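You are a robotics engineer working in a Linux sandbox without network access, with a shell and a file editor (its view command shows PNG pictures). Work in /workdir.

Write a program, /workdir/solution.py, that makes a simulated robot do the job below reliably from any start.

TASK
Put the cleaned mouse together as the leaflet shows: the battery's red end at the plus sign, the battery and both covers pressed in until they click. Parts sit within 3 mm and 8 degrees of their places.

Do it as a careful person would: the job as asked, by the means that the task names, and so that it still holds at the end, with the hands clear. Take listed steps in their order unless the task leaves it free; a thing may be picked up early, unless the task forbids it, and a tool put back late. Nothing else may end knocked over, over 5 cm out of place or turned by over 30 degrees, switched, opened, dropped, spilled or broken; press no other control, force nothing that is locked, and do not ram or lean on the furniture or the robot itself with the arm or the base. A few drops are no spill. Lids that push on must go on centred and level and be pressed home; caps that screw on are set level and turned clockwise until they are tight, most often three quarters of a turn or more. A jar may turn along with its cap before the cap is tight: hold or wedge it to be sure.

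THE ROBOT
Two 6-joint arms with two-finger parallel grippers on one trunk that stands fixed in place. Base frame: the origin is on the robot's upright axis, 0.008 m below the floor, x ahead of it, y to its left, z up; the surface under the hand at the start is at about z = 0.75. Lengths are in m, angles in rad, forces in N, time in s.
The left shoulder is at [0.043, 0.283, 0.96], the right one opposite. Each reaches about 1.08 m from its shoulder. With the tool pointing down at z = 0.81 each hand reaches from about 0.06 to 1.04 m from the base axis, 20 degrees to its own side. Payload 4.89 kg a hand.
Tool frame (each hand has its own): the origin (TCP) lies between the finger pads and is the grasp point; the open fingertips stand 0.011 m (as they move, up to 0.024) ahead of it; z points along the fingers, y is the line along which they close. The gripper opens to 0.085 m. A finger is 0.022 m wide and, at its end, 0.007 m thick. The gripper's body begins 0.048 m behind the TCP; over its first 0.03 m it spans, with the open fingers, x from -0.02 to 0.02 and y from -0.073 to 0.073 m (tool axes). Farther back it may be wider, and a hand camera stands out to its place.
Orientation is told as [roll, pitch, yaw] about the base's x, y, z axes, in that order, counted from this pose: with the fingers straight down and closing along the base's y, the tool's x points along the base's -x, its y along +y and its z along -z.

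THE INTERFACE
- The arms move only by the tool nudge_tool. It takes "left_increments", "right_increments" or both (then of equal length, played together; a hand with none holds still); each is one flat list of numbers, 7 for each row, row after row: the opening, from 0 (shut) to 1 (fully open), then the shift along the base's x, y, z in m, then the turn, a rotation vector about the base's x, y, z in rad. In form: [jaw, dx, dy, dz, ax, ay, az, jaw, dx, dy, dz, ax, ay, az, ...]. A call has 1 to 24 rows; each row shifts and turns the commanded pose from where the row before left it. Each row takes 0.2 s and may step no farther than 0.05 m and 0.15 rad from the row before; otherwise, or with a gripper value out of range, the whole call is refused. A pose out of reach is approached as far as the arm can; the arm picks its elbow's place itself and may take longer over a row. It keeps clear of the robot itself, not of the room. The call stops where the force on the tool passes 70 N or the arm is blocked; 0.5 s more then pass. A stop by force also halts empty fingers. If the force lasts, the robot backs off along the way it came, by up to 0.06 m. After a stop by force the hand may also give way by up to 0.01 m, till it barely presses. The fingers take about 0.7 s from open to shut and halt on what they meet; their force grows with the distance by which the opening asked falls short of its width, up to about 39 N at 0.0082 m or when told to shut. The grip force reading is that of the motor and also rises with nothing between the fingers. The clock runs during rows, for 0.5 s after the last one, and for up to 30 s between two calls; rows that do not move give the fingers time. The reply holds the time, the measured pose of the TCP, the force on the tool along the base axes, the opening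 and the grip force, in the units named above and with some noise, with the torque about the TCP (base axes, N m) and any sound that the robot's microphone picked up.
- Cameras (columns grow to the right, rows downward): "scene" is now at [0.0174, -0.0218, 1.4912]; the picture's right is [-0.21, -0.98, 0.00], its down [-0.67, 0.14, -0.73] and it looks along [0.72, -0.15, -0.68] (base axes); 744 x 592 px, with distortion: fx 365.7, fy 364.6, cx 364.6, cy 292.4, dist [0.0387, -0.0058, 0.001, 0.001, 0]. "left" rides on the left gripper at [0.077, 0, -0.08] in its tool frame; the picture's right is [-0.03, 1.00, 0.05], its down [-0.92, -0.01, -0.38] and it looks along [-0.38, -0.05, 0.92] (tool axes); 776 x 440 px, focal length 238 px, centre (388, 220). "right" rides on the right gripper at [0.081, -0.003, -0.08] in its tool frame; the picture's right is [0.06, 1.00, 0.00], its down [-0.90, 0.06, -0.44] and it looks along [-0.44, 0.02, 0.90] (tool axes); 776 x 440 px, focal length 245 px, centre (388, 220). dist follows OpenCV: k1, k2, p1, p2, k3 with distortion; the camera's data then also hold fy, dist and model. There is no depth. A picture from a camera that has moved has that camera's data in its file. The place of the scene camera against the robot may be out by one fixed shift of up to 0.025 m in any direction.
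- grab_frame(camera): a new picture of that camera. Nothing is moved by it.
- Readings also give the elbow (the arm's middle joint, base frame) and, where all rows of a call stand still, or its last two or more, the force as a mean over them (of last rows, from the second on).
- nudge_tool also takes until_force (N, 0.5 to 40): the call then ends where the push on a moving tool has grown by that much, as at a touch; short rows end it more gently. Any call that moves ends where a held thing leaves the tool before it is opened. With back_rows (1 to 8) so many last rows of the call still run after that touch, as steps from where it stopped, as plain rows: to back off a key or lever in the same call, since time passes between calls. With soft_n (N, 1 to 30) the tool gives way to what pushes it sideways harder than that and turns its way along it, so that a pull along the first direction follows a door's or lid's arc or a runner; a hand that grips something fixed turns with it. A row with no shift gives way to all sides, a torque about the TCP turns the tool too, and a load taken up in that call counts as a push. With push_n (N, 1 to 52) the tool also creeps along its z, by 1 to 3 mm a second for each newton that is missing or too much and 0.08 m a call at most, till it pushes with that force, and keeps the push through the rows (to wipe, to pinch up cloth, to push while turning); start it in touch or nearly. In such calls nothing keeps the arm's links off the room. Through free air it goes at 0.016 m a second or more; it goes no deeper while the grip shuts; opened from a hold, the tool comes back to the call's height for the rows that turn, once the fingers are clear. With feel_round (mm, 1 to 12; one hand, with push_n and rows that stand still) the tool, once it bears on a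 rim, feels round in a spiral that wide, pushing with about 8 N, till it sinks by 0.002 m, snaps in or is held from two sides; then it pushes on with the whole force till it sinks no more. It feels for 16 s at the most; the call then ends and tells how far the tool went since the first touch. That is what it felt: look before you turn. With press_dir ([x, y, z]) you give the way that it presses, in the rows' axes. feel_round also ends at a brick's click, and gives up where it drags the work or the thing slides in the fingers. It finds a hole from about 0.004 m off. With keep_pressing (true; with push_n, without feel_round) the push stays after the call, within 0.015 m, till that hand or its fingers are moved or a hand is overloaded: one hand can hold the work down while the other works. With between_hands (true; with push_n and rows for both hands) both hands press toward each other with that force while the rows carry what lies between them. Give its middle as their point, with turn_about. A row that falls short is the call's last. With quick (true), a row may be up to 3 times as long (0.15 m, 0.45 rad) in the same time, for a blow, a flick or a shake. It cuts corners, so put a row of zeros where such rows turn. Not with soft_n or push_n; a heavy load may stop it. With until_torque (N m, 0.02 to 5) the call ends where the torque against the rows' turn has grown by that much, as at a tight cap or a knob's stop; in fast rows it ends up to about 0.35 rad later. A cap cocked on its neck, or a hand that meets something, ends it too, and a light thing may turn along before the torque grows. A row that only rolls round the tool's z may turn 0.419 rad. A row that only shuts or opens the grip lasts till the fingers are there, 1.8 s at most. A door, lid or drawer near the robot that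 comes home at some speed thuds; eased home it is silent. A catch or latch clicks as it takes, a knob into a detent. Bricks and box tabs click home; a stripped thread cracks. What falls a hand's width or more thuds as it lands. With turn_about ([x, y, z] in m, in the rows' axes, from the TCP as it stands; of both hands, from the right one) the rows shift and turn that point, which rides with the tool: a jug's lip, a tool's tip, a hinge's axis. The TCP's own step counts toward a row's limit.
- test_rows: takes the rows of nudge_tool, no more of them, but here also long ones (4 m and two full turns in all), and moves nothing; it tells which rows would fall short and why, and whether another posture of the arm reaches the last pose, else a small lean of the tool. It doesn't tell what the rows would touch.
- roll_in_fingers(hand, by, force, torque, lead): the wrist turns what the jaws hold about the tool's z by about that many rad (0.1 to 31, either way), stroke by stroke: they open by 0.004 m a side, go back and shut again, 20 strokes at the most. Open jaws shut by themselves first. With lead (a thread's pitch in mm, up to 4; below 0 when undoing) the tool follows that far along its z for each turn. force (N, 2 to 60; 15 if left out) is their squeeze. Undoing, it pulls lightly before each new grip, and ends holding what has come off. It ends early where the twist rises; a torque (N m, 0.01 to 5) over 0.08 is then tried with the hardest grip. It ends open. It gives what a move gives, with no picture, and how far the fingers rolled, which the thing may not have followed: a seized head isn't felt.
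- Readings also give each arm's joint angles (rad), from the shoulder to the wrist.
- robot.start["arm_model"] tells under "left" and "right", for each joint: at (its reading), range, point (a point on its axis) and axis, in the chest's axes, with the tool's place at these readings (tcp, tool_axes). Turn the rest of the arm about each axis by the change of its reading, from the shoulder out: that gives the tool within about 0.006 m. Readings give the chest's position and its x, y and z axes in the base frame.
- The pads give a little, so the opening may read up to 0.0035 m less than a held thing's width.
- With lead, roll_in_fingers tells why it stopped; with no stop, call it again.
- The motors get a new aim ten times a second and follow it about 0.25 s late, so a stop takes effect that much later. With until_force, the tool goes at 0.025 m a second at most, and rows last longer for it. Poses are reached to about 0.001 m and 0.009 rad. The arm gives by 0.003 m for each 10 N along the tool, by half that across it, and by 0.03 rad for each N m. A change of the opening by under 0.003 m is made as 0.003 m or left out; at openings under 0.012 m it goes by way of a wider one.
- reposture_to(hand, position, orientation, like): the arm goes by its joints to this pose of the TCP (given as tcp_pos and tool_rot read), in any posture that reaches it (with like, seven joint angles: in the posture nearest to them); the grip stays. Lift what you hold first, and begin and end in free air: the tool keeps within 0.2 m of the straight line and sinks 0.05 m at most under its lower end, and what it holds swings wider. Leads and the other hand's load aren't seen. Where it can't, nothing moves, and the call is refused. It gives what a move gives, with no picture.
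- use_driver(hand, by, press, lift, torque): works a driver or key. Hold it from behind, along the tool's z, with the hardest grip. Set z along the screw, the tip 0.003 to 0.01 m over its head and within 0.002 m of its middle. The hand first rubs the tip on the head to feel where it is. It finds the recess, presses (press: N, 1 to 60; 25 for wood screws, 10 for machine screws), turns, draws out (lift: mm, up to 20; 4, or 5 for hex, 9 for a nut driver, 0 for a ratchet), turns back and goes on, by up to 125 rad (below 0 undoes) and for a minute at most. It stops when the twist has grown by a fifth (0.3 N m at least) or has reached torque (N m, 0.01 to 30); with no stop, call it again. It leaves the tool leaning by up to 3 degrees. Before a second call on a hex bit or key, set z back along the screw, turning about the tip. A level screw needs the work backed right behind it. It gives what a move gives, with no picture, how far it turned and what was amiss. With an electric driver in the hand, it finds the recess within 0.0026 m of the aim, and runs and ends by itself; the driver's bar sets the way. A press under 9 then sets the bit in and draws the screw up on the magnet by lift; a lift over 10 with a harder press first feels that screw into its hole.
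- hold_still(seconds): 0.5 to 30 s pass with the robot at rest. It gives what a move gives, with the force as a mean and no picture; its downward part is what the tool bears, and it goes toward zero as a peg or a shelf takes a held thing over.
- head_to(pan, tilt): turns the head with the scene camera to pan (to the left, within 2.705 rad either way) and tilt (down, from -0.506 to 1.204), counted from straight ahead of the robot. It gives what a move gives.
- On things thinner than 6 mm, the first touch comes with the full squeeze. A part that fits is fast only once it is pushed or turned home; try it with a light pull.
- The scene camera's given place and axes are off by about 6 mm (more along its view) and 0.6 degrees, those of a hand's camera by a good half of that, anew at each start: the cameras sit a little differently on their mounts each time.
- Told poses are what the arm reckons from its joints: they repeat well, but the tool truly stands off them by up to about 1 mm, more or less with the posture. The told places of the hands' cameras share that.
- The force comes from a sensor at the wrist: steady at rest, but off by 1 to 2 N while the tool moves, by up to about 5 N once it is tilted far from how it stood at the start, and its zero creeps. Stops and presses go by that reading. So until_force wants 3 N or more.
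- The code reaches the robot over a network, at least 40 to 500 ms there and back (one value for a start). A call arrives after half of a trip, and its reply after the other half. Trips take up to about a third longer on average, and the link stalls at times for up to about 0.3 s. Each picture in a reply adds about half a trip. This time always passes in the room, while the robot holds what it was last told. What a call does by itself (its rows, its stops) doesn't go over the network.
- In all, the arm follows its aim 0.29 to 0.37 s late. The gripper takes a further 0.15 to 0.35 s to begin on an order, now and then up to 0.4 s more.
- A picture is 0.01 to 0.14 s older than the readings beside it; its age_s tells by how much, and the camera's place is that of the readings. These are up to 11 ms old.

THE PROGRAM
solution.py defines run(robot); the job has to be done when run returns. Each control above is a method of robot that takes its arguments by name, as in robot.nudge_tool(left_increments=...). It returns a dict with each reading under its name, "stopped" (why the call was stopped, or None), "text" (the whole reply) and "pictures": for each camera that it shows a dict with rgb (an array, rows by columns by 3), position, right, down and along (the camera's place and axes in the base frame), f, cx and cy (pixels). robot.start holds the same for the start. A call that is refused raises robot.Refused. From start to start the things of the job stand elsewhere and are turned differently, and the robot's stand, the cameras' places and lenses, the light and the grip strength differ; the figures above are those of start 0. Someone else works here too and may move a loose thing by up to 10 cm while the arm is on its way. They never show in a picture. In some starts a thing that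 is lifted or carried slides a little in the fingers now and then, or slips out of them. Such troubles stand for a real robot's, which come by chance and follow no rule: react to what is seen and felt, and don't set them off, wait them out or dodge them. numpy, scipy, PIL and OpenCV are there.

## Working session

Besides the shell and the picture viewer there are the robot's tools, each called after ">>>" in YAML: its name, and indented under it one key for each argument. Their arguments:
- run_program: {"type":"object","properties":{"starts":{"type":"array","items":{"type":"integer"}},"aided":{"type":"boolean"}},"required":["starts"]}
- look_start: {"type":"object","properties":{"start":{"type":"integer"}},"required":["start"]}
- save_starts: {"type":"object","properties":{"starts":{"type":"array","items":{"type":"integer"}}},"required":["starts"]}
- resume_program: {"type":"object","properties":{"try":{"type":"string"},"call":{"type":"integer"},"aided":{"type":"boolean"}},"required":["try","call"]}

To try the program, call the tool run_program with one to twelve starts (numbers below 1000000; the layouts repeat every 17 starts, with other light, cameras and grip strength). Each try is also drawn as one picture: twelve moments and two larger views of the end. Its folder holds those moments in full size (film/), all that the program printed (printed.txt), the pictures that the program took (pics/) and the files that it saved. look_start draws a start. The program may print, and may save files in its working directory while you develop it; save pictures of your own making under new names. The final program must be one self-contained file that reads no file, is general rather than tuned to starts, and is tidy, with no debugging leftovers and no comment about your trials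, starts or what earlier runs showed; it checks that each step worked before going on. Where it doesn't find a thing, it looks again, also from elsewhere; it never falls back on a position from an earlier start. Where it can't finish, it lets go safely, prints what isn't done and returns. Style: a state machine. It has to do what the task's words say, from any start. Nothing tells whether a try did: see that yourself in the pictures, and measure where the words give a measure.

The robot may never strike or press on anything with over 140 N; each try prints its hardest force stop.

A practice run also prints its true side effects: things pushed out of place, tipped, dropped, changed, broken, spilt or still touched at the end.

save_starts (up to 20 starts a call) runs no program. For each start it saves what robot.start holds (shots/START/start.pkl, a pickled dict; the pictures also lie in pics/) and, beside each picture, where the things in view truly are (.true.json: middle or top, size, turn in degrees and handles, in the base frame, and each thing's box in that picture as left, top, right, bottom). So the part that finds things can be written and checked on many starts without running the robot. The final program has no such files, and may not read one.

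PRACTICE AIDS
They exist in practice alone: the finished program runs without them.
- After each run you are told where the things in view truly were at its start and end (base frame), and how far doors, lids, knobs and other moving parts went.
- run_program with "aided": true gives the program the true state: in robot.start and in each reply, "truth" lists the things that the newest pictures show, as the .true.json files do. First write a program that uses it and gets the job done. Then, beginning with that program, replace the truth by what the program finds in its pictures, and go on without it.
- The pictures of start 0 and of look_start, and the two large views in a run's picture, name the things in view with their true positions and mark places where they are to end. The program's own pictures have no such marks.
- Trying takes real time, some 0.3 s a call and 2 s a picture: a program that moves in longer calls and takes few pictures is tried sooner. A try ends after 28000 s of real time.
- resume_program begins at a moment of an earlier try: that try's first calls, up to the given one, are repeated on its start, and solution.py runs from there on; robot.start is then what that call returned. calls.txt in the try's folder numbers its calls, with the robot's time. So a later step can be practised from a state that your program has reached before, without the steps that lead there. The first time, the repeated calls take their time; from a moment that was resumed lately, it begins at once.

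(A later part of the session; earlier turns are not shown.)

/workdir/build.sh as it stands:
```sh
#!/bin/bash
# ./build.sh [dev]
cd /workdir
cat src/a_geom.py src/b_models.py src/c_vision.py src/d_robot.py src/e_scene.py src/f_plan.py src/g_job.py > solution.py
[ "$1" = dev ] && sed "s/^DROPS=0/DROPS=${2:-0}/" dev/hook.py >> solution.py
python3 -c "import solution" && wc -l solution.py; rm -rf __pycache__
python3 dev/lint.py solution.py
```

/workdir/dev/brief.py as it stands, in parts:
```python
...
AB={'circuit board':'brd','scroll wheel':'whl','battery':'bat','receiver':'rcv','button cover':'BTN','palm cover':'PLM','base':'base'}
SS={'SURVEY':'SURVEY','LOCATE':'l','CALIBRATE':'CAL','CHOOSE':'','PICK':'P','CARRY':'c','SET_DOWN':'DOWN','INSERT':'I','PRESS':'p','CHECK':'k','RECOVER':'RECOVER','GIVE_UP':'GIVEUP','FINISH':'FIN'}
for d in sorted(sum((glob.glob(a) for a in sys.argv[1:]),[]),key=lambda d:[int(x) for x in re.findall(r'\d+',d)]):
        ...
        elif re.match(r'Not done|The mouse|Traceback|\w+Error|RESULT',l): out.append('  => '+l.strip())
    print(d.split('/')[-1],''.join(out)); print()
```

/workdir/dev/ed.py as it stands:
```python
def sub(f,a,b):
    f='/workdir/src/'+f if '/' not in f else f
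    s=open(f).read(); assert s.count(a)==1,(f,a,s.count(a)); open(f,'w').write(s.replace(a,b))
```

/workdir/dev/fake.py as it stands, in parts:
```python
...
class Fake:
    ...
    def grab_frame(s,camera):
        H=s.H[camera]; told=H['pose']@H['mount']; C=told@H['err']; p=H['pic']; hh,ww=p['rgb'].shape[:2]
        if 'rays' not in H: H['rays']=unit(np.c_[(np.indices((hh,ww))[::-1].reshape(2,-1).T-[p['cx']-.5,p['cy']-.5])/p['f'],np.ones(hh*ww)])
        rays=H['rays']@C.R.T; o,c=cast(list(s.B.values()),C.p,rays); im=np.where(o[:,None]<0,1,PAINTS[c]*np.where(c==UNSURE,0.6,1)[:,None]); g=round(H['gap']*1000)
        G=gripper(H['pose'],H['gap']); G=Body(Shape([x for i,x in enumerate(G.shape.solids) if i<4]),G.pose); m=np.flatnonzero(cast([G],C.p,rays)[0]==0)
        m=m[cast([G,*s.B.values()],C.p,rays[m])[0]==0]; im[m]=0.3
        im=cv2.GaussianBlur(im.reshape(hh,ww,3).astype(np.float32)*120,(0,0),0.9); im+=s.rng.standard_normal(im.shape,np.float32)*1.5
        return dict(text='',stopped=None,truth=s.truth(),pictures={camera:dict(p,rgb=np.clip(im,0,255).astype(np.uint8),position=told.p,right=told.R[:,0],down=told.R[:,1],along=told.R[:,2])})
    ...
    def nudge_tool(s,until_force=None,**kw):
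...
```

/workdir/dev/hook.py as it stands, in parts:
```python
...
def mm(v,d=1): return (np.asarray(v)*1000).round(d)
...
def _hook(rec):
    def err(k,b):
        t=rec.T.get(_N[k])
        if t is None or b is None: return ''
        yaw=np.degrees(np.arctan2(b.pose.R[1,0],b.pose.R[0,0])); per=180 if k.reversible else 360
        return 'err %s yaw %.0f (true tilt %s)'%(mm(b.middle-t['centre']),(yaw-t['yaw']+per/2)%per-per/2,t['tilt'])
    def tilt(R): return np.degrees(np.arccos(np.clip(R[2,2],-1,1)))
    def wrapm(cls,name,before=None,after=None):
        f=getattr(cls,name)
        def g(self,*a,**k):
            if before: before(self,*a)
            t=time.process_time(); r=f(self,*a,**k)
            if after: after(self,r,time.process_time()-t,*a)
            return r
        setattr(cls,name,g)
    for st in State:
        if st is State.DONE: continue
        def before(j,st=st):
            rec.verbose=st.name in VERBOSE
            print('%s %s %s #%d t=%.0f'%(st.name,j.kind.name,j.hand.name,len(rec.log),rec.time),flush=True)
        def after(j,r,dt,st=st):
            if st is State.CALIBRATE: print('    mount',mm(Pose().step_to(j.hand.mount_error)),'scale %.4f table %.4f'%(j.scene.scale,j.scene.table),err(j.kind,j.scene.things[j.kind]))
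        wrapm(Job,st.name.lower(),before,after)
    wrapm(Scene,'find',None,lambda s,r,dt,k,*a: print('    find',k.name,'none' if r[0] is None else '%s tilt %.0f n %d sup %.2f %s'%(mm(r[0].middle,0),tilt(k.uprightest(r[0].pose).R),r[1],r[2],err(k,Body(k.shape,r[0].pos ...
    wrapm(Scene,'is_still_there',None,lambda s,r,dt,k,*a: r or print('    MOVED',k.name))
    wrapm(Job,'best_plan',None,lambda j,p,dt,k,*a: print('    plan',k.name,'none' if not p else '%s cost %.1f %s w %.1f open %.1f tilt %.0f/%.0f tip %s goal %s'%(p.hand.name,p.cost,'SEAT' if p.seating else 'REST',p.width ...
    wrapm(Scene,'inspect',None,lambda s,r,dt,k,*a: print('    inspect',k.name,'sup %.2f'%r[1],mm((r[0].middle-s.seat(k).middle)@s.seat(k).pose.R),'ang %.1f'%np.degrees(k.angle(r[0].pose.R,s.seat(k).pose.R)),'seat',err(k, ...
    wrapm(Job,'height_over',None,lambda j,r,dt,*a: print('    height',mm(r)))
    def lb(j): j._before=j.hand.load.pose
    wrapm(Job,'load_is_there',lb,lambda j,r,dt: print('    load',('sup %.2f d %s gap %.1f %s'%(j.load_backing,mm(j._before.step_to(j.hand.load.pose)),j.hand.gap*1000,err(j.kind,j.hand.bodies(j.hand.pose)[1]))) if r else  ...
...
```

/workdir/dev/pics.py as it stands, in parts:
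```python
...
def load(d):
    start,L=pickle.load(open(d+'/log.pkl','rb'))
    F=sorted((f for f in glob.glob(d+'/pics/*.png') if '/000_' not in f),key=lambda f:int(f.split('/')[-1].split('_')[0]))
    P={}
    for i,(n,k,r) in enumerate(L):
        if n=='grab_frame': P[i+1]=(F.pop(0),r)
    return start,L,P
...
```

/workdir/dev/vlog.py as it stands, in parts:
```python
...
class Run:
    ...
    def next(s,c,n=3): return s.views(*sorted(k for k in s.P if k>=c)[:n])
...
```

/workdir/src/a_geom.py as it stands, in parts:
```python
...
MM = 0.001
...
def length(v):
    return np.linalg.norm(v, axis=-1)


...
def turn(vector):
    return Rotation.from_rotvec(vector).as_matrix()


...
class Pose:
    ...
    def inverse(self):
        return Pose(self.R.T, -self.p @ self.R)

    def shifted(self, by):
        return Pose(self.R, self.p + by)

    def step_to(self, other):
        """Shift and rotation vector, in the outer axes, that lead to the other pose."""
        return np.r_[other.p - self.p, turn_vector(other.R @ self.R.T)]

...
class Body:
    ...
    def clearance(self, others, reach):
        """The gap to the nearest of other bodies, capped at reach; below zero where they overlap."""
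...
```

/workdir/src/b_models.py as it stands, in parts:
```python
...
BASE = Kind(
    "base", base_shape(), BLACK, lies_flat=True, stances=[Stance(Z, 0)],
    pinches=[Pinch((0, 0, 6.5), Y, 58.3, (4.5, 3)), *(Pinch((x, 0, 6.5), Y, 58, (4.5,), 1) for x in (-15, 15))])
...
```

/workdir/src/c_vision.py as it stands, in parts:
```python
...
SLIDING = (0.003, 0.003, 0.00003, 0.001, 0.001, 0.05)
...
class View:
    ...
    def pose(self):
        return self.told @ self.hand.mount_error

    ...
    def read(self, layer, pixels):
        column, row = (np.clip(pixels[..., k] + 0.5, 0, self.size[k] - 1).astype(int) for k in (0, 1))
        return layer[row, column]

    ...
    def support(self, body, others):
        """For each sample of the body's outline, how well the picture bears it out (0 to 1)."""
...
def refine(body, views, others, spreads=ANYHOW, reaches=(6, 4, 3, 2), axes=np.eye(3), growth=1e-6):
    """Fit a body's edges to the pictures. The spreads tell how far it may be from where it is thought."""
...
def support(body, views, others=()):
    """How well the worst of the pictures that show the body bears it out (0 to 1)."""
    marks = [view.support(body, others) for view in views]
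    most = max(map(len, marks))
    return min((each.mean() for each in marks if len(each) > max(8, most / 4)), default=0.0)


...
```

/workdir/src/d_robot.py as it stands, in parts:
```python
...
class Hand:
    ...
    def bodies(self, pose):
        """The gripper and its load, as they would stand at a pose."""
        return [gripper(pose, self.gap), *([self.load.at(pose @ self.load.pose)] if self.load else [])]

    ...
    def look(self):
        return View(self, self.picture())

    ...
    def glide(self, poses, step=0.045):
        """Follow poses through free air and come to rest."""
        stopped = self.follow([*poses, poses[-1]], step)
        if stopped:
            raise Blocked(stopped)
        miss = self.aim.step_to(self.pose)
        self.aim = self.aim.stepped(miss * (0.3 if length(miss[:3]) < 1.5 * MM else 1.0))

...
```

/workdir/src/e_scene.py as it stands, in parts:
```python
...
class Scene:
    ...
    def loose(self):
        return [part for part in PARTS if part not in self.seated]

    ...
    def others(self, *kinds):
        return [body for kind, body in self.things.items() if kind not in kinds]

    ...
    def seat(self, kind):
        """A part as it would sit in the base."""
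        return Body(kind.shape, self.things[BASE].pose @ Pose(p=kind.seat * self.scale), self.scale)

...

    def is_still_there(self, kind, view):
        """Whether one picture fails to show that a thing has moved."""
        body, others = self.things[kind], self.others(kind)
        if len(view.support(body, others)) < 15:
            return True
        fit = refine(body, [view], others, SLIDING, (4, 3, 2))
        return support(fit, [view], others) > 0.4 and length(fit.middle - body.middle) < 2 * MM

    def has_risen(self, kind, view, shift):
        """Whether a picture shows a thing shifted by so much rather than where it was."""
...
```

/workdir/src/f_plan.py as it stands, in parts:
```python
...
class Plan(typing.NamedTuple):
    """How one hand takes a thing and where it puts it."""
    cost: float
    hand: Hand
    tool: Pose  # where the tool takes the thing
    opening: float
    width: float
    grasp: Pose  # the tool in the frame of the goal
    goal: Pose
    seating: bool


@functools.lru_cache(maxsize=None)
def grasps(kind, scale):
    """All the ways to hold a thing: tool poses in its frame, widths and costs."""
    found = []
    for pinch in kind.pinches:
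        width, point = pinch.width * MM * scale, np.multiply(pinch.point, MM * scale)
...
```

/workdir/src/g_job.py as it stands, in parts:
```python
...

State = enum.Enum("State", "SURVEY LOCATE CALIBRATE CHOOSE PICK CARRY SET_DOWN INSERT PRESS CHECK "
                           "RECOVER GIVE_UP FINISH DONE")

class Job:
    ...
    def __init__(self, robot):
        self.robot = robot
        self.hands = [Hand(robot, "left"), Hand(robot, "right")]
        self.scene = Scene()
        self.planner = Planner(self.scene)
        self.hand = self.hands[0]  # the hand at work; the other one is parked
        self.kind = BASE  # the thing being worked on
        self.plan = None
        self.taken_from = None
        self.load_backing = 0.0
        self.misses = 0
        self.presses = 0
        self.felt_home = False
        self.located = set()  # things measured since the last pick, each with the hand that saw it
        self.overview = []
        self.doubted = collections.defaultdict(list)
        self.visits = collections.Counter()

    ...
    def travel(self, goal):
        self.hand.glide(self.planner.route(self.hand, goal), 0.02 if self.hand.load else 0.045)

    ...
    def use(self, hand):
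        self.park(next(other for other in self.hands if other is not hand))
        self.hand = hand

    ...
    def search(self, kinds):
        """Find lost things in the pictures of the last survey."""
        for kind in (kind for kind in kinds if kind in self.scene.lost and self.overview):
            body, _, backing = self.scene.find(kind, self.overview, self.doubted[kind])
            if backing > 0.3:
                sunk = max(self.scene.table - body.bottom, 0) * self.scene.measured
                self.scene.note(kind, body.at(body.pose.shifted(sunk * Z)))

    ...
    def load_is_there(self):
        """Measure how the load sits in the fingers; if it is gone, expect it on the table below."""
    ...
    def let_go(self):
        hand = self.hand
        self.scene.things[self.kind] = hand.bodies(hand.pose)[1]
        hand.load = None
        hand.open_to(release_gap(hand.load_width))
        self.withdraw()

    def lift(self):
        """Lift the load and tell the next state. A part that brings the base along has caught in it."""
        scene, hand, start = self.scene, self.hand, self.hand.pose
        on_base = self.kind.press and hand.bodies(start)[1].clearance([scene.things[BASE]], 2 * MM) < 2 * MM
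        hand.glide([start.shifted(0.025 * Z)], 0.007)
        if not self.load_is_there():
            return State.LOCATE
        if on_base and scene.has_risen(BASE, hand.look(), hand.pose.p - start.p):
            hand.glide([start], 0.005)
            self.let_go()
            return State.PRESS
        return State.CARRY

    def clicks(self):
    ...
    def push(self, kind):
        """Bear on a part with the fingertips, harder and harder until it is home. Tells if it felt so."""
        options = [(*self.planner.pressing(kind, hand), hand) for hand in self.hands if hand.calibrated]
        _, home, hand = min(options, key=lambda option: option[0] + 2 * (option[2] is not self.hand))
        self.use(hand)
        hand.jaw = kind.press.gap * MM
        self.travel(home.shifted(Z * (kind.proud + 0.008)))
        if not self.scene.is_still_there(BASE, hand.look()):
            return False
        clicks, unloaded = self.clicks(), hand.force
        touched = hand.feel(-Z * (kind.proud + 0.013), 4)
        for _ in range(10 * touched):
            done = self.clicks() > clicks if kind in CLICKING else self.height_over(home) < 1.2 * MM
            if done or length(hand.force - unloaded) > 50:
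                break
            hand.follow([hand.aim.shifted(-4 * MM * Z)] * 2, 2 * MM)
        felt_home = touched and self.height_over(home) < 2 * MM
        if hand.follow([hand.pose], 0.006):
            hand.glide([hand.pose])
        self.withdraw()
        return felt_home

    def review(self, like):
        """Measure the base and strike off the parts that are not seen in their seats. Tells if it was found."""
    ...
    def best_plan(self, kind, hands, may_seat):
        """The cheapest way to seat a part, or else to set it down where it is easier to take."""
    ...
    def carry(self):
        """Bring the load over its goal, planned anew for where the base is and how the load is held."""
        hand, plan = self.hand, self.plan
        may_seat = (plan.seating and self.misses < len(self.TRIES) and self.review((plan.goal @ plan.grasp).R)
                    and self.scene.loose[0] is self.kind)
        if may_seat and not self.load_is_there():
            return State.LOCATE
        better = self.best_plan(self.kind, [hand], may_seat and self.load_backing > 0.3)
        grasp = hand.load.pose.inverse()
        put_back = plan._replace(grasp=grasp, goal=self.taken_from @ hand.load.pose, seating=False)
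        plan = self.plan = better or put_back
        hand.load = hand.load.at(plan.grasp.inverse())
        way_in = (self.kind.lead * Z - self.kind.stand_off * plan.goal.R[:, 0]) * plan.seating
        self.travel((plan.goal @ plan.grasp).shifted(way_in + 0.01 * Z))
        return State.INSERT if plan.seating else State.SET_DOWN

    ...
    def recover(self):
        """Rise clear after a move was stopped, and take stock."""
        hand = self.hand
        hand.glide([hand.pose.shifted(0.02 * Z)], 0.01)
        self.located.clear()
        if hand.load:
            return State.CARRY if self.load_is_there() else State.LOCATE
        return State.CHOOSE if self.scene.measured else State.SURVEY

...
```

```bash
cd /workdir && grep -n -A22 "^PICK scroll" runs/018_start117/printed.txt | cut -c1-220; sed -n 92,108p runs/018_start117/calls.txt | cut -c1-200; ls runs/018_start117/film
```

```text
47:PICK scroll wheel left #94 t=195
48-    load sup 0.70 d [ 0.2 -0.2  1.8 -0.  -0.4 -0.1] gap 22.7 
49-CARRY scroll wheel left #102 t=220
50-    find base [729.  46. 745.] tilt 0 n 3 sup 0.81  1.3s
51-    inspect circuit board sup 0.80 [-0.3  0.1  0.8] ang 0.4 seat 
52-    load sup 0.75 d [-0.1  0.  -0.7 -0.  -0.7 -0.3] gap 23.1 
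53-    plan scroll wheel left cost 1.6 SEAT w 23.0 open 23.1 tilt 0/15 tip [ 0.2  7.4 -4. ] goal [733.  81. 755.] 0.0s
54-      #110 [719.6  82.6 792. ] F [ 0.4  0.  -0.8] gap 17.2 stopped in row 13 (left hand): the held thing left the tool; | 
55-RECOVER scroll wheel left #110 t=236
56-      #111 [719.5  82.6 812.4] F [ 0.6  0.4 -0.4] gap 17.2  | heard: thud
57-    load GONE
58-LOCATE scroll wheel left #111 t=237
59-    find scroll wheel none 0.7s
60-    find scroll wheel none 0.6s
61-    find scroll wheel none 0.7s
62-    find scroll wheel none 0.7s
63-SURVEY scroll wheel left #135 t=276
64-CHOOSE scroll wheel left #154 t=314
65-    find scroll wheel none 1.1s
66-SURVEY scroll wheel left #154 t=314
67-CHOOSE scroll wheel left #172 t=350
68-    find scroll wheel none 1.0s
69-SURVEY scroll wheel left #172 t=350
92 193.1 s grab_frame
93 195.3 s nudge_tool
94 195.6 s grab_frame
95 207.9 s nudge_tool
96 211.8 s nudge_tool
97 212.2 s grab_frame
98 216.0 s nudge_tool
99 216.3 s grab_frame
100 218.1 s nudge_tool
101 220.0 s nudge_tool
102 220.3 s grab_frame
103 224.4 s nudge_tool
104 224.7 s grab_frame
105 227.1 s nudge_tool
106 227.3 s grab_frame
107 230.0 s nudge_tool
108 230.3 s grab_frame
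00_0s.png
01_27s.png
02_48s.png
03_81s.png
04_121s.png
05_145s.png
06_184s.png
07_220s.png
08_274s.png
09_343s.png
10_405s.png
11_498s.png
```

```bash
cd /workdir && cat > dev/slips.py <<'EOF'
import sys,re,glob,numpy as np
for d in sorted(sum((glob.glob(a) for a in sys.argv[1:]),[])):
    L=open(d+'/printed.txt').read().split('\n'); st=None
    for i,l in enumerate(L):
        m=re.match(r'([A-Z_]+) (.*) (left|right) #(\d+) t=(\d+)',l)
        if m: st=m
        if ('left the tool' in l and st[1] in('CARRY','PICK','INSERT','SIGHT','SET_DOWN')) or 'FORCED' in l:
            p=re.search(r'\[(.*?)\]',l)[1]
            f=next((x for x in L[i:] if re.match('    find '+st[2]+r' \[.*sup 0\.[5-9]',x)),'LOST')
            c=re.search(r'#(\d+)',l); r=re.search(r'row (\d+)',l)
            print(d[5:],st[1],st[2],'call+%d row %s'%(int(c[1])-int(st[4]),r and r[1]) if c else 'forced',np.round(np.array(p.split(),float)),'->',re.sub(r' n \d.*','',f.replace('    find '+st[2],'')))
        m=re.match(r'    load sup (\S+) d \[(.*?)\]',l)
        if m:
            v=np.array(m[2].split(),float)
            if st[1]!='PICK' and (abs(v[:3]).max()>1 or abs(v[3:]).max()>40): print('      slide',d[5:],st[1],st[2],m[1],v)
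EOF
python3 dev/slips.py 'runs/01[2-8]*' | grep -v "forced" | cut -c1-150; python3 dev/slips.py 'runs/01[56]*' | grep forced | grep -E "wheel|battery"
```

```text
      slide 012_start0 SET_DOWN scroll wheel 0.83 [ -1.8  -0.1   2.1   0.  -34.1  -0.1]
      slide 012_start0 INSERT button cover 0.78 [ 0.4  0.3 -1.2 -0.9 -0.8 -0.8]
012_start1 CARRY scroll wheel call+1 row 4 [674. 359. 821.] ->  [637. 410. 743.] tilt 55
      slide 012_start1 INSERT scroll wheel 0.70 [-0.2 -0.1 -1.4  0.  -1.6  0.1]
012_start1 CARRY button cover call+1 row 7 [737.  27. 800.] ->  [797. -66. 747.] tilt 1
      slide 012_start1 INSERT button cover 0.92 [ 3.1  0.1 -5.  -0.6 40.2 -0.3]
      slide 012_start1 INSERT palm cover 0.99 [  2.7  -0.   -5.    0.2 100.7  -2.2]
      slide 012_start1 INSERT palm cover 0.70 [  5.8  -0.  -10.7   0.8 252.1   0.9]
      slide 012_start1 CARRY palm cover 0.97 [-4.900e+00 -0.000e+00  1.000e-01  3.000e-01  1.559e+02 -1.100e+00]
      slide 012_start1 SET_DOWN palm cover 0.95 [  0.    0.    0.1   0.6 -49.1  -1.5]
      slide 012_start1 INSERT palm cover 0.98 [ 3.000e+00  0.000e+00 -5.000e+00  1.000e-01  1.279e+02 -8.000e-01]
      slide 012_start1 INSERT palm cover 0.93 [ 1.000e+00 -1.000e-01 -1.330e+01  2.400e+00  3.319e+02 -3.400e+00]
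      slide 012_start1 CARRY palm cover 0.97 [ 1.9 -0.  -1.1  0.2 95.6  1. ]
      slide 012_start1 INSERT palm cover 0.96 [  2.6  -0.   -4.8   1.3 144.4  -0.3]
      slide 012_start1 INSERT palm cover 0.96 [ -1.5  -0.  -14.5   0.8 311.2  -1.6]
      slide 012_start1 INSERT palm cover 0.98 [  2.8   0.   -4.9  -0.9 105.3  -0.2]
      slide 012_start1 INSERT palm cover 0.71 [ 5.80e+00  0.00e+00 -9.00e+00 -2.00e-01  2.16e+02 -3.00e-01]
      slide 012_start1 CARRY palm cover 0.95 [-4.40e+00 -1.00e-01 -2.00e-01 -3.00e-01  1.61e+02  5.00e-01]
      slide 012_start1 SET_DOWN palm cover 0.91 [ -0.    0.1   0.3  -0.1 -49.9  -0.6]
      slide 012_start1 INSERT palm cover 0.99 [ 3.4 -0.  -5.5 -0.1 79.5 -0.6]
      slide 012_start1 CARRY palm cover 0.99 [ 1.8 -0.  -0.9 -0.1 75.8  0.5]
012_start2 CARRY circuit board call+1 row 9 [882. -69. 836.] ->  [915. -30. 757.] tilt 1
      slide 012_start2 CARRY button cover 0.78 [-0.9 -0.1  3.9  1.  10.3 -1.6]
      slide 012_start2 INSERT button cover 0.80 [ 2.   0.1 -5.5  1.5 -9.3  1.1]
      slide 012_start2 INSERT palm cover 0.79 [  3.3   0.2  -5.1   0.7 162.8   4.6]
      slide 012_start2 INSERT palm cover 0.79 [-5.000e-01  2.000e-01 -1.480e+01 -2.200e+00  3.552e+02  5.700e+00]
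      slide 012_start2 INSERT palm cover 0.82 [ 2.8  0.2 -4.5  0.8 99.2  4.4]
      slide 012_start2 SET_DOWN palm cover 0.90 [ 1.6  0.1 -1.1  0.2 91.3  0.8]
012_start3 CARRY scroll wheel call+1 row 9 [800. 137. 816.] ->  [876.  65. 747.] tilt 54
      slide 012_start3 CARRY battery 0.84 [-0.2  0.  -1.9  0.  -0.3 -1.2]
      slide 012_start3 INSERT button cover 0.94 [ 2.9  0.1 -4.6  0.1 33.6  0.1]
      slide 012_start3 INSERT palm cover 0.86 [ 0.3 -0.  -1.5  0.2  0.3  0.6]
      slide 012_start4 INSERT button cover 0.79 [ 0.9  0.2 -1.7  0.9 -3.4  2. ]
      slide 012_start4 INSERT palm cover 0.96 [  2.5   0.2  -4.5   0.4 152.9   2.4]
      slide 012_start4 INSERT palm cover 0.93 [ 1.000e-01  0.000e+00 -1.540e+01 -6.000e-01  3.382e+02  2.000e-01]
      slide 012_start4 CARRY palm cover 0.95 [ 0.8 -0.  -0.3  2.3 70.7  0.5]
      slide 012_start4 INSERT palm cover 0.94 [ 2.400e+00  2.000e-01 -5.100e+00  2.100e+00  2.354e+02  1.300e+00]
      slide 012_start4 INSERT palm cover 0.38 [-8.4  0.5 -5.1 -1.5  3.8  2.8]
      slide 012_start4 CARRY palm cover 0.94 [  6.8  -0.4  -7.   -1.3 305.2   4.7]
      slide 012_start4 SET_DOWN palm cover 0.91 [   0.5   -0.     0.6   -1.4 -160.7   -0.5]
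      slide 012_start4 INSERT palm cover 0.97 [ 2.1  0.2 -3.6  1.  51.   1.5]
      slide 012_start4 INSERT palm cover 0.97 [ 1.6  0.  -0.8  0.6 82.7  3.4]
      slide 012_start5 INSERT button cover 0.83 [ 3.8  0.  -5.6  0.2 44.6  3.2]
012_start7 CARRY battery call+1 row 16 [872.   1. 816.] ->  [884.  14. 746.] tilt 1
      slide 012_start7 INSERT receiver 0.90 [ 1.400e+00  0.000e+00  9.400e+00  0.000e+00 -3.875e+02  3.000e-01]
      slide 012_start7 CARRY button cover 0.58 [ -2.5  -0.    1.4   0.9 -92.7  -2.1]
      slide 012_start7 INSERT button cover 0.88 [ 2.3  0.2 -3.  -0.7 39.3 -1.9]
      slide 012_start7 INSERT palm cover 0.96 [  2.8   0.2  -5.    1.  159.7   1.4]
      slide 012_start7 INSERT palm cover 0.91 [-1.000e-01 -0.000e+00 -1.130e+01  3.400e+00  3.293e+02 -5.100e+00]
      slide 012_start7 SET_DOWN palm cover 0.77 [ -0.   -0.    0.2   1.4 -58.1  -0.2]
      slide 012_start7 INSERT palm cover 0.96 [  2.8   0.3  -5.    0.5 124.9   2.8]
      slide 012_start7 INSERT palm cover 0.34 [  1.4  -0.6 -20.5   1.4 249.3   2.7]
      slide 012_start7 CARRY palm cover 0.96 [ -2.1   0.7  -2.   -1.4 131.7   2.5]
      slide 012_start7 INSERT palm cover 0.96 [  2.7   0.4  -5.1  -0.5 112.5   3.5]
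      slide 012_start7 INSERT palm cover 0.91 [  0.3   0.   -9.1  -0.8 262.5   1.4]
      slide 012_start7 INSERT palm cover 0.93 [  2.5   0.3  -4.7   2.7 113.1   3.1]
      slide 012_start7 INSERT palm cover 0.63 [ 3.200e+00  2.000e-01 -2.110e+01  1.000e-01  3.557e+02  1.100e+00]
      slide 012_start7 CARRY palm cover 0.95 [-3.2  0.   0.9 -2.5 51.1  8.8]
      slide 012_start7 CARRY palm cover 0.85 [-0.2  0.   1.2  0.4 15.  -1. ]
      slide 012_start7 INSERT palm cover 0.94 [ 2.8  0.3 -4.9  1.8 72.3  4.2]
014_start10 PICK battery call+6 row 5 [846.  59. 805.] ->  [834.  68. 756.] tilt 24
014_start10 CARRY circuit board call+1 row 10 [695. 122. 824.] ->  [701. 144. 751.] tilt 1
014_start10 CARRY scroll wheel call+8 row 7 [ 711. -172.  809.] ->  [ 710. -171.  756.] tilt 1
      slide 014_start10 CARRY palm cover 0.97 [ 1.000e+00  0.000e+00 -1.100e+00 -5.000e-01  1.726e+02 -1.000e-01]
      slide 014_start11 CARRY palm cover 0.98 [ 1.1  0.  -0.6  0.6 85.9  0.6]
014_start12 CARRY circuit board call+1 row 9 [837. 306. 816.] ->  [860. 337. 743.] tilt 1
014_start14 PICK battery call+6 row 5 [1012.   75.  786.] ->  [1029.   72.  742.] tilt 0
014_start14 CARRY button cover call+1 row 10 [ 921. -382.  802.] ->  [ 903. -425.  748.] tilt 0
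      slide 014_start15 INSERT receiver 0.92 [   1.2    0.     6.8    0.  -514.6    0. ]
      slide 014_start15 CARRY receiver 0.32 [-1.000e+00 -1.000e-01 -1.300e+00 -2.000e-01  3.384e+02 -3.000e-01]
      slide 014_start15 INSERT receiver 1.00 [ 8.000e-01  1.000e-01  3.100e+00  1.000e-01 -1.983e+02  3.000e-01]
      slide 014_start15 CARRY receiver 0.98 [-1.800e+00  0.000e+00 -7.700e+00 -1.000e-01  3.428e+02  1.000e-01]
      slide 014_start16 INSERT receiver 0.93 [ 1.100e+00 -0.000e+00  7.700e+00 -0.000e+00 -4.212e+02 -1.000e-01]
      slide 014_start16 CARRY receiver 0.98 [-2.000e+00 -1.000e-01 -6.600e+00  0.000e+00  4.133e+02 -2.000e-01]
      slide 014_start8 CARRY circuit board 0.82 [ 0.1 -0.1  1.1  0.2  0.9 -1.4]
014_start8 CARRY scroll wheel call+1 row 12 [791. -21. 823.] ->  [767.  27. 749.] tilt 0
      slide 014_start8 INSERT button cover 0.84 [ 0.1  0.  -1.1 -0.2 -3.9 -1.7]
014_start9 CARRY button cover call+1 row 10 [820.  21. 823.] ->  [886. -15. 758.] tilt 89
      slide 015_start18 SET_DOWN palm cover 0.74 [-4.000e-01  4.000e-01 -6.000e-01  1.000e-01  2.145e+02  5.000e+00]
      slide 015_start19 SET_DOWN base 0.80 [  0.1   0.    4.6   0.1 -36.4   0.4]
      slide 015_start19 SET_DOWN base 0.80 [ -0.    0.    4.3  -0.5 -34.8  -2.2]
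015_start19 CARRY base call+1 row 4 [ 808. -134.  813.] ->  [ 807. -164.  757.] tilt 0
016_start23 PICK base call+6 row 5 [864.  46. 782.] ->  [864.  46. 743.] tilt 0
016_start23 CARRY circuit board call+1 row 5 [830. 178. 819.] ->  [816. 196. 747.] tilt 0
      slide 016_start23 CARRY palm cover 0.88 [ -1.1  -0.   -1.4  -0.1 -93.    0.6]
016_start24 CARRY scroll wheel call+5 row 5 [ 773. -154.  828.] ->  [751. -92. 755.] tilt 2
016_start24 CARRY scroll wheel call+1 row 10 [844. -56. 827.] ->  [844. -56. 751.] tilt 1
016_start24 CARRY scroll wheel call+8 row 11 [715. -57. 810.] ->  [714. -57. 763.] tilt 0
      slide 016_start24 CARRY battery 0.92 [-0.6  0.1  1.6  0.1 30.1  1. ]
017_start105 CARRY palm cover call+1 row 12 [ 886. -111.  814.] ->  [ 929. -119.  753.] tilt 1
      slide 017_start109 CARRY circuit board 0.74 [ 0.2  0.   2.2 -0.2  2.3  0.1]
      slide 017_start109 CARRY palm cover 0.97 [  1.6  -0.   -1.3   0.2 116.6   0.9]
017_start110 CARRY circuit board call+4 row 5 [ 705. -142.  822.] ->  [ 670. -137.  749.] tilt 0
017_start110 CARRY circuit board call+3 row 9 [ 786. -165.  820.] ->  [ 785. -161.  758.] tilt 22
      slide 017_start110 CARRY circuit board 0.74 [ 0.5 -0.1  3.5  0.4  0.   0.8]
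      slide 017_start110 CARRY palm cover 0.92 [ 1.   0.  -0.4 -0.1 84.4 -2.3]
017_start111 PICK battery call+6 row 5 [782. 265. 807.] ->  [775. 256. 762.] tilt 17
      slide 017_start111 CARRY circuit board 0.73 [ 0.1 -0.1  1.8  0.1  2.3  0.5]
017_start111 CARRY palm cover call+1 row 6 [813. -49. 819.] ->  [ 810. -118.  762.] tilt 0
017_start112 CARRY scroll wheel call+5 row 6 [ 709. -260.  825.] ->  [ 690. -238.  749.] tilt 56
017_start113 CARRY circuit board call+1 row 6 [709. 253. 828.] ->  [667. 250. 756.] tilt 0
      slide 017_start113 CARRY circuit board 0.77 [ 0.   0.1  1.3  1.1  1.4 -0.1]
      slide 017_start113 CARRY scroll wheel 0.96 [ -0.7   0.3   5.1  -0.  -28.    0.7]
017_start113 CARRY receiver call+4 row 6 [848. 217. 829.] ->  [885. 197. 755.] tilt 2
018_start117 CARRY scroll wheel call+8 row 13 [720.  83. 792.] ->  [1038.   89.  775.] tilt 29
018_start120 CARRY circuit board call+8 row 11 [905. 192. 817.] ->  [899. 218. 753.] tilt 24
018_start123 CARRY circuit board call+1 row 5 [765. 183. 817.] ->  [758. 207. 745.] tilt 1
018_start123 CARRY circuit board call+1 row 16 [866. -28. 816.] ->  [852.  17. 745.] tilt 1
018_start123 CARRY circuit board call+1 row 8 [875. -61. 818.] ->  [877. -34. 745.] tilt 1
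      slide 018_start123 CARRY circuit board 0.82 [ 0.2 -0.   2.1  1.6  0.5 -0.2]
018_start125 CARRY circuit board call+1 row 6 [823. 153. 818.] ->  [829. 178. 746.] tilt 0
018_start125 CARRY button cover call+1 row 24 [877. -87. 804.] ->  [ 850. -115.  749.] tilt 0
018_start125 CARRY button cover call+1 row 8 [887. -15. 809.] ->  [892. -77. 749.] tilt 0
015_start17 CARRY scroll wheel forced [ 787. -128.  832.] -> LOST
015_start18 CARRY scroll wheel forced [876. 193. 819.] ->  [876. 252. 743.] tilt 54
015_start19 CARRY scroll wheel forced [ 772. -237.  830.] ->  [ 820. -219.  757.] tilt 56
015_start20 CARRY scroll wheel forced [783. 131. 828.] ->  [852.  57. 747.] tilt 53
015_start21 CARRY scroll wheel forced [ 774. -138.  821.] ->  [ 770. -114.  744.] tilt 55
015_start22 CARRY scroll wheel forced [708. -42. 824.] ->  [ 966. -167.  750.] tilt 2
015_start22 CARRY battery forced [672.   1. 818.] ->  [743. 158. 747.] tilt 3
016_start23 CARRY battery forced [822.  58. 813.] ->  [825.  52. 753.] tilt 5
016_start24 CARRY scroll wheel forced [714. -52. 825.] ->  [713. -76. 760.] tilt 20
016_start24 CARRY battery forced [757. -78. 814.] ->  [757. -78. 758.] tilt 19
016_start25 CARRY scroll wheel forced [709. -73. 818.] ->  [708. -84. 746.] tilt 55
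016_start25 CARRY battery forced [ 791. -150.  814.] ->  [875.   7. 745.] tilt 2
016_start26 CARRY battery forced [786. 285. 824.] ->  [787. 286. 756.] tilt 1
016_start27 CARRY battery forced [773.  77. 818.] ->  [768.  79. 748.] tilt 0
016_start28 CARRY scroll wheel forced [736. 280. 831.] ->  [730. 305. 754.] tilt 55
016_start28 CARRY battery forced [872. 354. 821.] ->  [873. 356. 753.] tilt 1
```

```bash
cd /workdir && python3 - <<'EOF'
import pickle,numpy as np
s,L=pickle.load(open('runs/018_start117/log.pkl','rb'))
n,k,r=L[109]
print(np.round(np.reshape(k['left_increments'],(-1,7))*1000,1)[:,:7]); print(r['text'][:400])
open('solution.py','w').write('''
def run(robot):
    r=robot.nudge_tool(left_increments=%r)
    print(r['text'][:300])
    for i in range(10):
        r=robot.grab_frame(camera=['left','scene'][i%%2])
        print(r.get('time'),[(t['centre'],t['tilt'],t['yaw']) for t in r['truth'] if 'wheel' in t['name']],[l for l in r['text'].split('\\n') if 'heard' in l])
'''%(k['left_increments'],))
EOF
sed -n 109,112p runs/018_start117/calls.txt; grep -B8 "^PICK scroll" runs/018_start117/printed.txt | cut -c1-150
```

```text
[[ 2.002e+02  0.000e+00  0.000e+00  0.000e+00  0.000e+00  0.000e+00
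   0.000e+00]
 [ 2.002e+02 -2.600e+00  9.700e+00 -1.200e+00 -4.400e+00 -2.850e+01
  -1.330e+01]
 [ 2.002e+02 -4.200e+00  1.020e+01 -2.000e-01 -3.500e+00 -2.860e+01
  -1.310e+01]
 [ 2.002e+02 -5.700e+00  1.060e+01 -3.000e-01 -2.700e+00 -2.880e+01
  -1.290e+01]
 [ 2.002e+02 -7.300e+00  1.110e+01 -3.000e-01 -1.900e+00 -2.890e+01
  -1.260e+01]
 [ 2.002e+02 -8.900e+00  1.140e+01 -3.000e-01 -1.100e+00 -2.890e+01
  -1.240e+01]
 [ 2.002e+02 -1.040e+01  1.170e+01 -4.000e-01 -3.000e-01 -2.900e+01
  -1.210e+01]
 [ 2.002e+02 -1.190e+01  1.200e+01 -4.000e-01  5.000e-01 -2.910e+01
  -1.190e+01]
 [ 2.002e+02 -1.340e+01  1.220e+01 -4.000e-01  1.300e+00 -2.910e+01
  -1.160e+01]
 [ 2.002e+02 -1.480e+01  1.240e+01 -4.000e-01  2.100e+00 -2.920e+01
  -1.130e+01]
 [ 2.002e+02  0.000e+00  0.000e+00 -1.030e+01  0.000e+00  0.000e+00
   0.000e+00]
 [ 2.002e+02  0.000e+00  0.000e+00 -1.030e+01  0.000e+00  0.000e+00
   0.000e+00]
 [ 2.002e+02  0.000e+00  0.000e+00  0.000e+00  0.000e+00  0.000e+00
   0.000e+00]]
time: 235.5
left_tcp_pos: [0.7196, 0.0826, 0.792]
left_tool_rot: [0.003, -0.256, -0.117]
left_contact_force: [0.4, 0.0, -0.8]
left_torque: [-0.03, 0.02, 0.02]
left_finger_gap: 0.0172
left_gripper_force: 0.1
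left_joint angles: [0.309, 0.749, 0.0, 1.581, 2.581, 1.623, 0.185]
left_elbow: [0.3341, 0.3251, 1.2709]
right_tcp_pos: [0.5004, -0.5998, 0.9998]
right_tool_rot: [0.0, 0.0, 0.002]
right_contact_
109 232.2 s grab_frame
110 235.5 s nudge_tool
111 237.2 s nudge_tool
112 240.9 s nudge_tool
LOCATE scroll wheel left #75 t=162
    find scroll wheel none 0.5s
    find scroll wheel [892. 122. 743.] tilt 53 n 1 sup 0.96  0.6s
    find scroll wheel [892. 123. 742.] tilt 55 n 3 sup 0.91  1.4s
    find base [728.  45. 744.] tilt 0 n 2 sup 0.79  1.0s
    find battery [929. 101. 739.] tilt 1 n 3 sup 0.84  0.7s
CHOOSE scroll wheel left #94 t=195
    plan scroll wheel left cost 10.7 SEAT w 23.0 open 29.0 tilt 42/15 tip [ 0.   6.4 -5. ] goal [733.  81. 754.] 3.4s
PICK scroll wheel left #94 t=195
```

>>> resume_program:
  try: "018_start117"
  call: 109
  aided: true

```text
start 117: the program ran to its end; ended at 240 s after 11 calls; force stops 0; side effects: the hand isn't clear of wm board; picture: runs/019_start117/film.png
truly, at the start (base frame, m): mouse base middle [0.729, 0.046, 0.74], turned 83.0 degrees; circuit board middle [0.697, 0.187, 0.743], turned 33.0 degrees; scroll wheel middle [0.827, 0.056, 0.744], turned 89.0 degrees; mouse receiver middle [0.714, 0.385, 0.743], turned 107.0 degrees; mouse battery middle [0.929, 0.101, 0.74], turned 113.0 degrees; button cover middle [0.797, -0.075, 0.746], turned 80.0 degrees; palm cover middle [0.898, -0.165, 0.747], turned 94.0 degrees
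truly, at the end (base frame, m): mouse base middle [0.729, 0.046, 0.74], turned 84.0 degrees; circuit board middle [0.732, 0.077, 0.747], turned 84.0 degrees; scroll wheel middle [0.763, 0.112, 0.742], turned 65.0 degrees; mouse battery middle [0.929, 0.101, 0.74], turned 113.0 degrees; button cover middle [0.797, -0.075, 0.746], turned 80.0 degrees; palm cover middle [0.898, -0.165, 0.747], turned 94.0 degrees; parts rest middle [0.85, 0.318, 0.741], turned -110.0 degrees; leaflet middle [1.093, 0.137, 0.865], turned -74.0 degrees
time: 235.4
left_tcp_pos: [0.7202, 0.0825, 0.7927]
left_tool_rot: [0.005, -0.258, -0.115]
left_contact_force: [0.1, 0.3, -0.5]
left_torque: [-0.08, -0.05, 0.03]
left_finger_gap: 0.0172
left_gripper_force: 0.1
left_joint angles: [0.309, 0.749, 0.0, 1.58, 2.583, 1.625, 0.187]
left_elbow: [0.3341, 0.32
None [([0.763, 0.112, 0.742], 89, 65.0)] []
None [([0.763, 0.112, 0.742], 89, 65.0)] []
None [([0.763, 0.112, 0.742], 89, 65.0)] []
None [([0.763, 0.112, 0.742], 89, 65.0)] []
None [([0.763, 0.112, 0.742], 89, 65.0)] []
None [([0.763, 0.112, 0.742], 89, 65.0)] []
None [([0.763, 0.112, 0.742], 89, 65.0)] []
None [([0.763, 0.112, 0.742], 89, 65.0)] []
None [([0.763, 0.112, 0.742], 89, 65.0)] []
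None [([0.763, 0.112, 0.742], 89, 65.0)] []
```

```bash
cd /workdir
cat > /tmp/e.py <<'EOF'
exec(open('/workdir/dev/ed.py').read())
f='g_job.py'
sub(f,'''"SURVEY LOCATE CALIBRATE CHOOSE PICK CARRY SET_DOWN INSERT PRESS CHECK "
                           "RECOVER GIVE_UP FINISH DONE")''','''"SURVEY LOCATE CALIBRATE CHOOSE AIM PICK CARRY SET_DOWN INSERT PRESS CHECK "
                           "RECOVER GIVE_UP FINISH DONE")''')
sub(f,'''        self.taken_from = None
''','''        self.taken_from = None
        self.seat_is_ready = False
''')
sub(f,'''        on_base = self.kind.press and hand.bodies(start)[1].clearance([scene.things[BASE]], 2 * MM) < 2 * MM
''','''        on_base = self.kind is not BASE and hand.bodies(start)[1].clearance([scene.things[BASE]], 2 * MM) < 2 * MM
''')
sub(f,'''        if on_base and scene.has_risen(BASE, hand.look(), hand.pose.p - start.p):
            hand.glide([start], 0.005)
            self.let_go()
            return State.PRESS
        return State.CARRY
''','''        if on_base and self.kind.press and scene.has_risen(BASE, hand.look(), hand.pose.p - start.p):
            hand.glide([start], 0.005)
            self.let_go()
            return State.PRESS
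        return State.AIM if on_base else State.CARRY
''')
sub(f,'''                self.use(hand)
                return State.PICK
        return State.GIVE_UP
''','''                self.use(hand)
                return State.AIM
        return State.GIVE_UP

    def aim(self):
        """Measure the seat with the hand turned as it will be over it, and see that it is this part's turn."""
        scene, plan = self.scene, self.plan
        self.seat_is_ready = plan.seating and self.review(plan.put.R) and scene.loose[0] is self.kind
        if self.hand.load:
            return State.CARRY
        as_planned = self.seat_is_ready and length(scene.seat(self.kind).pose.p - plan.goal.p) < 5 * MM
        return State.PICK if as_planned or not plan.seating else State.CHOOSE
''')
sub(f,'''        may_seat = (plan.seating and self.misses < len(self.TRIES) and self.review((plan.goal @ plan.grasp).R)
                    and self.scene.loose[0] is self.kind)
        if may_seat and not self.load_is_there():
            return State.LOCATE
        better = self.best_plan(self.kind, [hand], may_seat and self.load_backing > 0.3)
''','''        may_seat = self.seat_is_ready and self.misses < len(self.TRIES) and self.load_backing > 0.3
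        better = self.best_plan(self.kind, [hand], may_seat)
''')
sub(f,'''self.travel((plan.goal @ plan.grasp).shifted(way_in + 0.01 * Z))''','''self.travel(plan.put.shifted(way_in + 0.01 * Z))''')
sub(f,'''        if not self.load_is_there():
            return State.LOCATE
        if not scene.is_still_there(BASE, hand.look()):
            return State.CARRY
''','''        if not self.load_is_there():
            return State.LOCATE
        if not scene.is_still_there(BASE, hand.look(), MM):
            return State.AIM
        slide = hand.load.pose.step_to(self.plan.grasp.inverse())
        if length(slide[:3]) > 2 * MM or length(slide[3:]) > 0.06:
            return State.CARRY
''')
sub(f,'''return State.CARRY if self.load_is_there() else State.LOCATE''','''return State.AIM if self.load_is_there() else State.LOCATE''')
sub('e_scene.py','''    def is_still_there(self, kind, view):''','''    def is_still_there(self, kind, view, slack=2 * MM):''')
sub('e_scene.py','''length(fit.middle - body.middle) < 2 * MM

    def has_risen''','''length(fit.middle - body.middle) < slack

    def has_risen''')
sub('f_plan.py','''    seating: bool

''','''    seating: bool

    @property
    def put(self):
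        """Where the tool puts the thing."""
        return self.goal @ self.grasp

''')
sub('/workdir/dev/hook.py','''lambda s,r,dt,k,*a: r or print('    MOVED',k.name))''','''still)''')
sub('/workdir/dev/hook.py','''    def wrapm(cls''','''    def still(s,r,dt,k,v,*a):
        if a or not r:
            b,o=s.things[k],s.others(k); f=refine(b,[v],o,SLIDING,(4,3,2))
            print('    still' if r else '    MOVED',k.name,'n',len(v.support(b,o)),'sup %.2f'%support(f,[v],o),mm(f.middle-b.middle,2))
    def wrapm(cls''')
EOF
python3 /tmp/e.py && ./build.sh dev && export OMP_NUM_THREADS=1 OPENBLAS_NUM_THREADS=1 && (timeout 400 python3 dev/fake.py 3 > /tmp/f3.txt & timeout 400 python3 dev/fake.py 9 drop=3 > /tmp/f9.txt; wait); python3 dev/brief.py /tmp/f3.txt /tmp/f9.txt 2>&1 | tail -5
```

```text
1988 solution.py
Traceback (most recent call last):
  File "/workdir/dev/brief.py", line 13, in <module>
    out.append(' '+SS[m[1]])
                   ~~^^^^^^
KeyError: 'AIM'
```

```bash
cd /workdir && sed -i "s/'PICK':'P',/'PICK':'P','AIM':'a',/" dev/brief.py && sed -i "s/    print(d.split('\/')\[-1\],''.join(out)); print()/    print(d.split('\/')[-1],re.sub(r' l a P c I p(\\\\(snap\\\\))? k',' ok',''.join(out)).replace('  => The mouse is put together.',' DONE'))/" dev/brief.py && python3 dev/brief.py /tmp/f3.txt /tmp/f9.txt; grep -h still /tmp/f3.txt
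```

```text
f3.txt  | base/L: SURVEY l CAL | brd/L: ok | whl/L: ok | bat/R: l CAL ok | rcv/L: ok | BTN/L: ok | PLM/R: l a P c DOWN ok FIN DONE  => RESULT ['3'] OK picks 7 62s
f9.txt  | base/L: SURVEY l CAL | brd/L: ok | whl/L: ok | bat/R: l CAL l a P c RECOVER(GONE) l a P c DOWN | bat/L: ok | rcv/L: ok | BTN/R: l a P c DOWN | BTN/L: ok | PLM/L: ok FIN DONE  => RESULT ['9', 'drop=3'] OK picks 9 82s
    still base n 428 sup 0.98 [-0.01  0.   -0.  ]
    still base n 649 sup 0.97 [ 0.03  0.02 -0.  ]
    still base n 381 sup 0.96 [ 0.03 -0.03 -0.  ]
    still base n 389 sup 0.97 [-0.01  0.06  0.  ]
    still base n 392 sup 0.97 [ 0.04  0.03 -0.  ]
    still base n 125 sup 0.97 [ 0.07 -0.03  0.  ]
```

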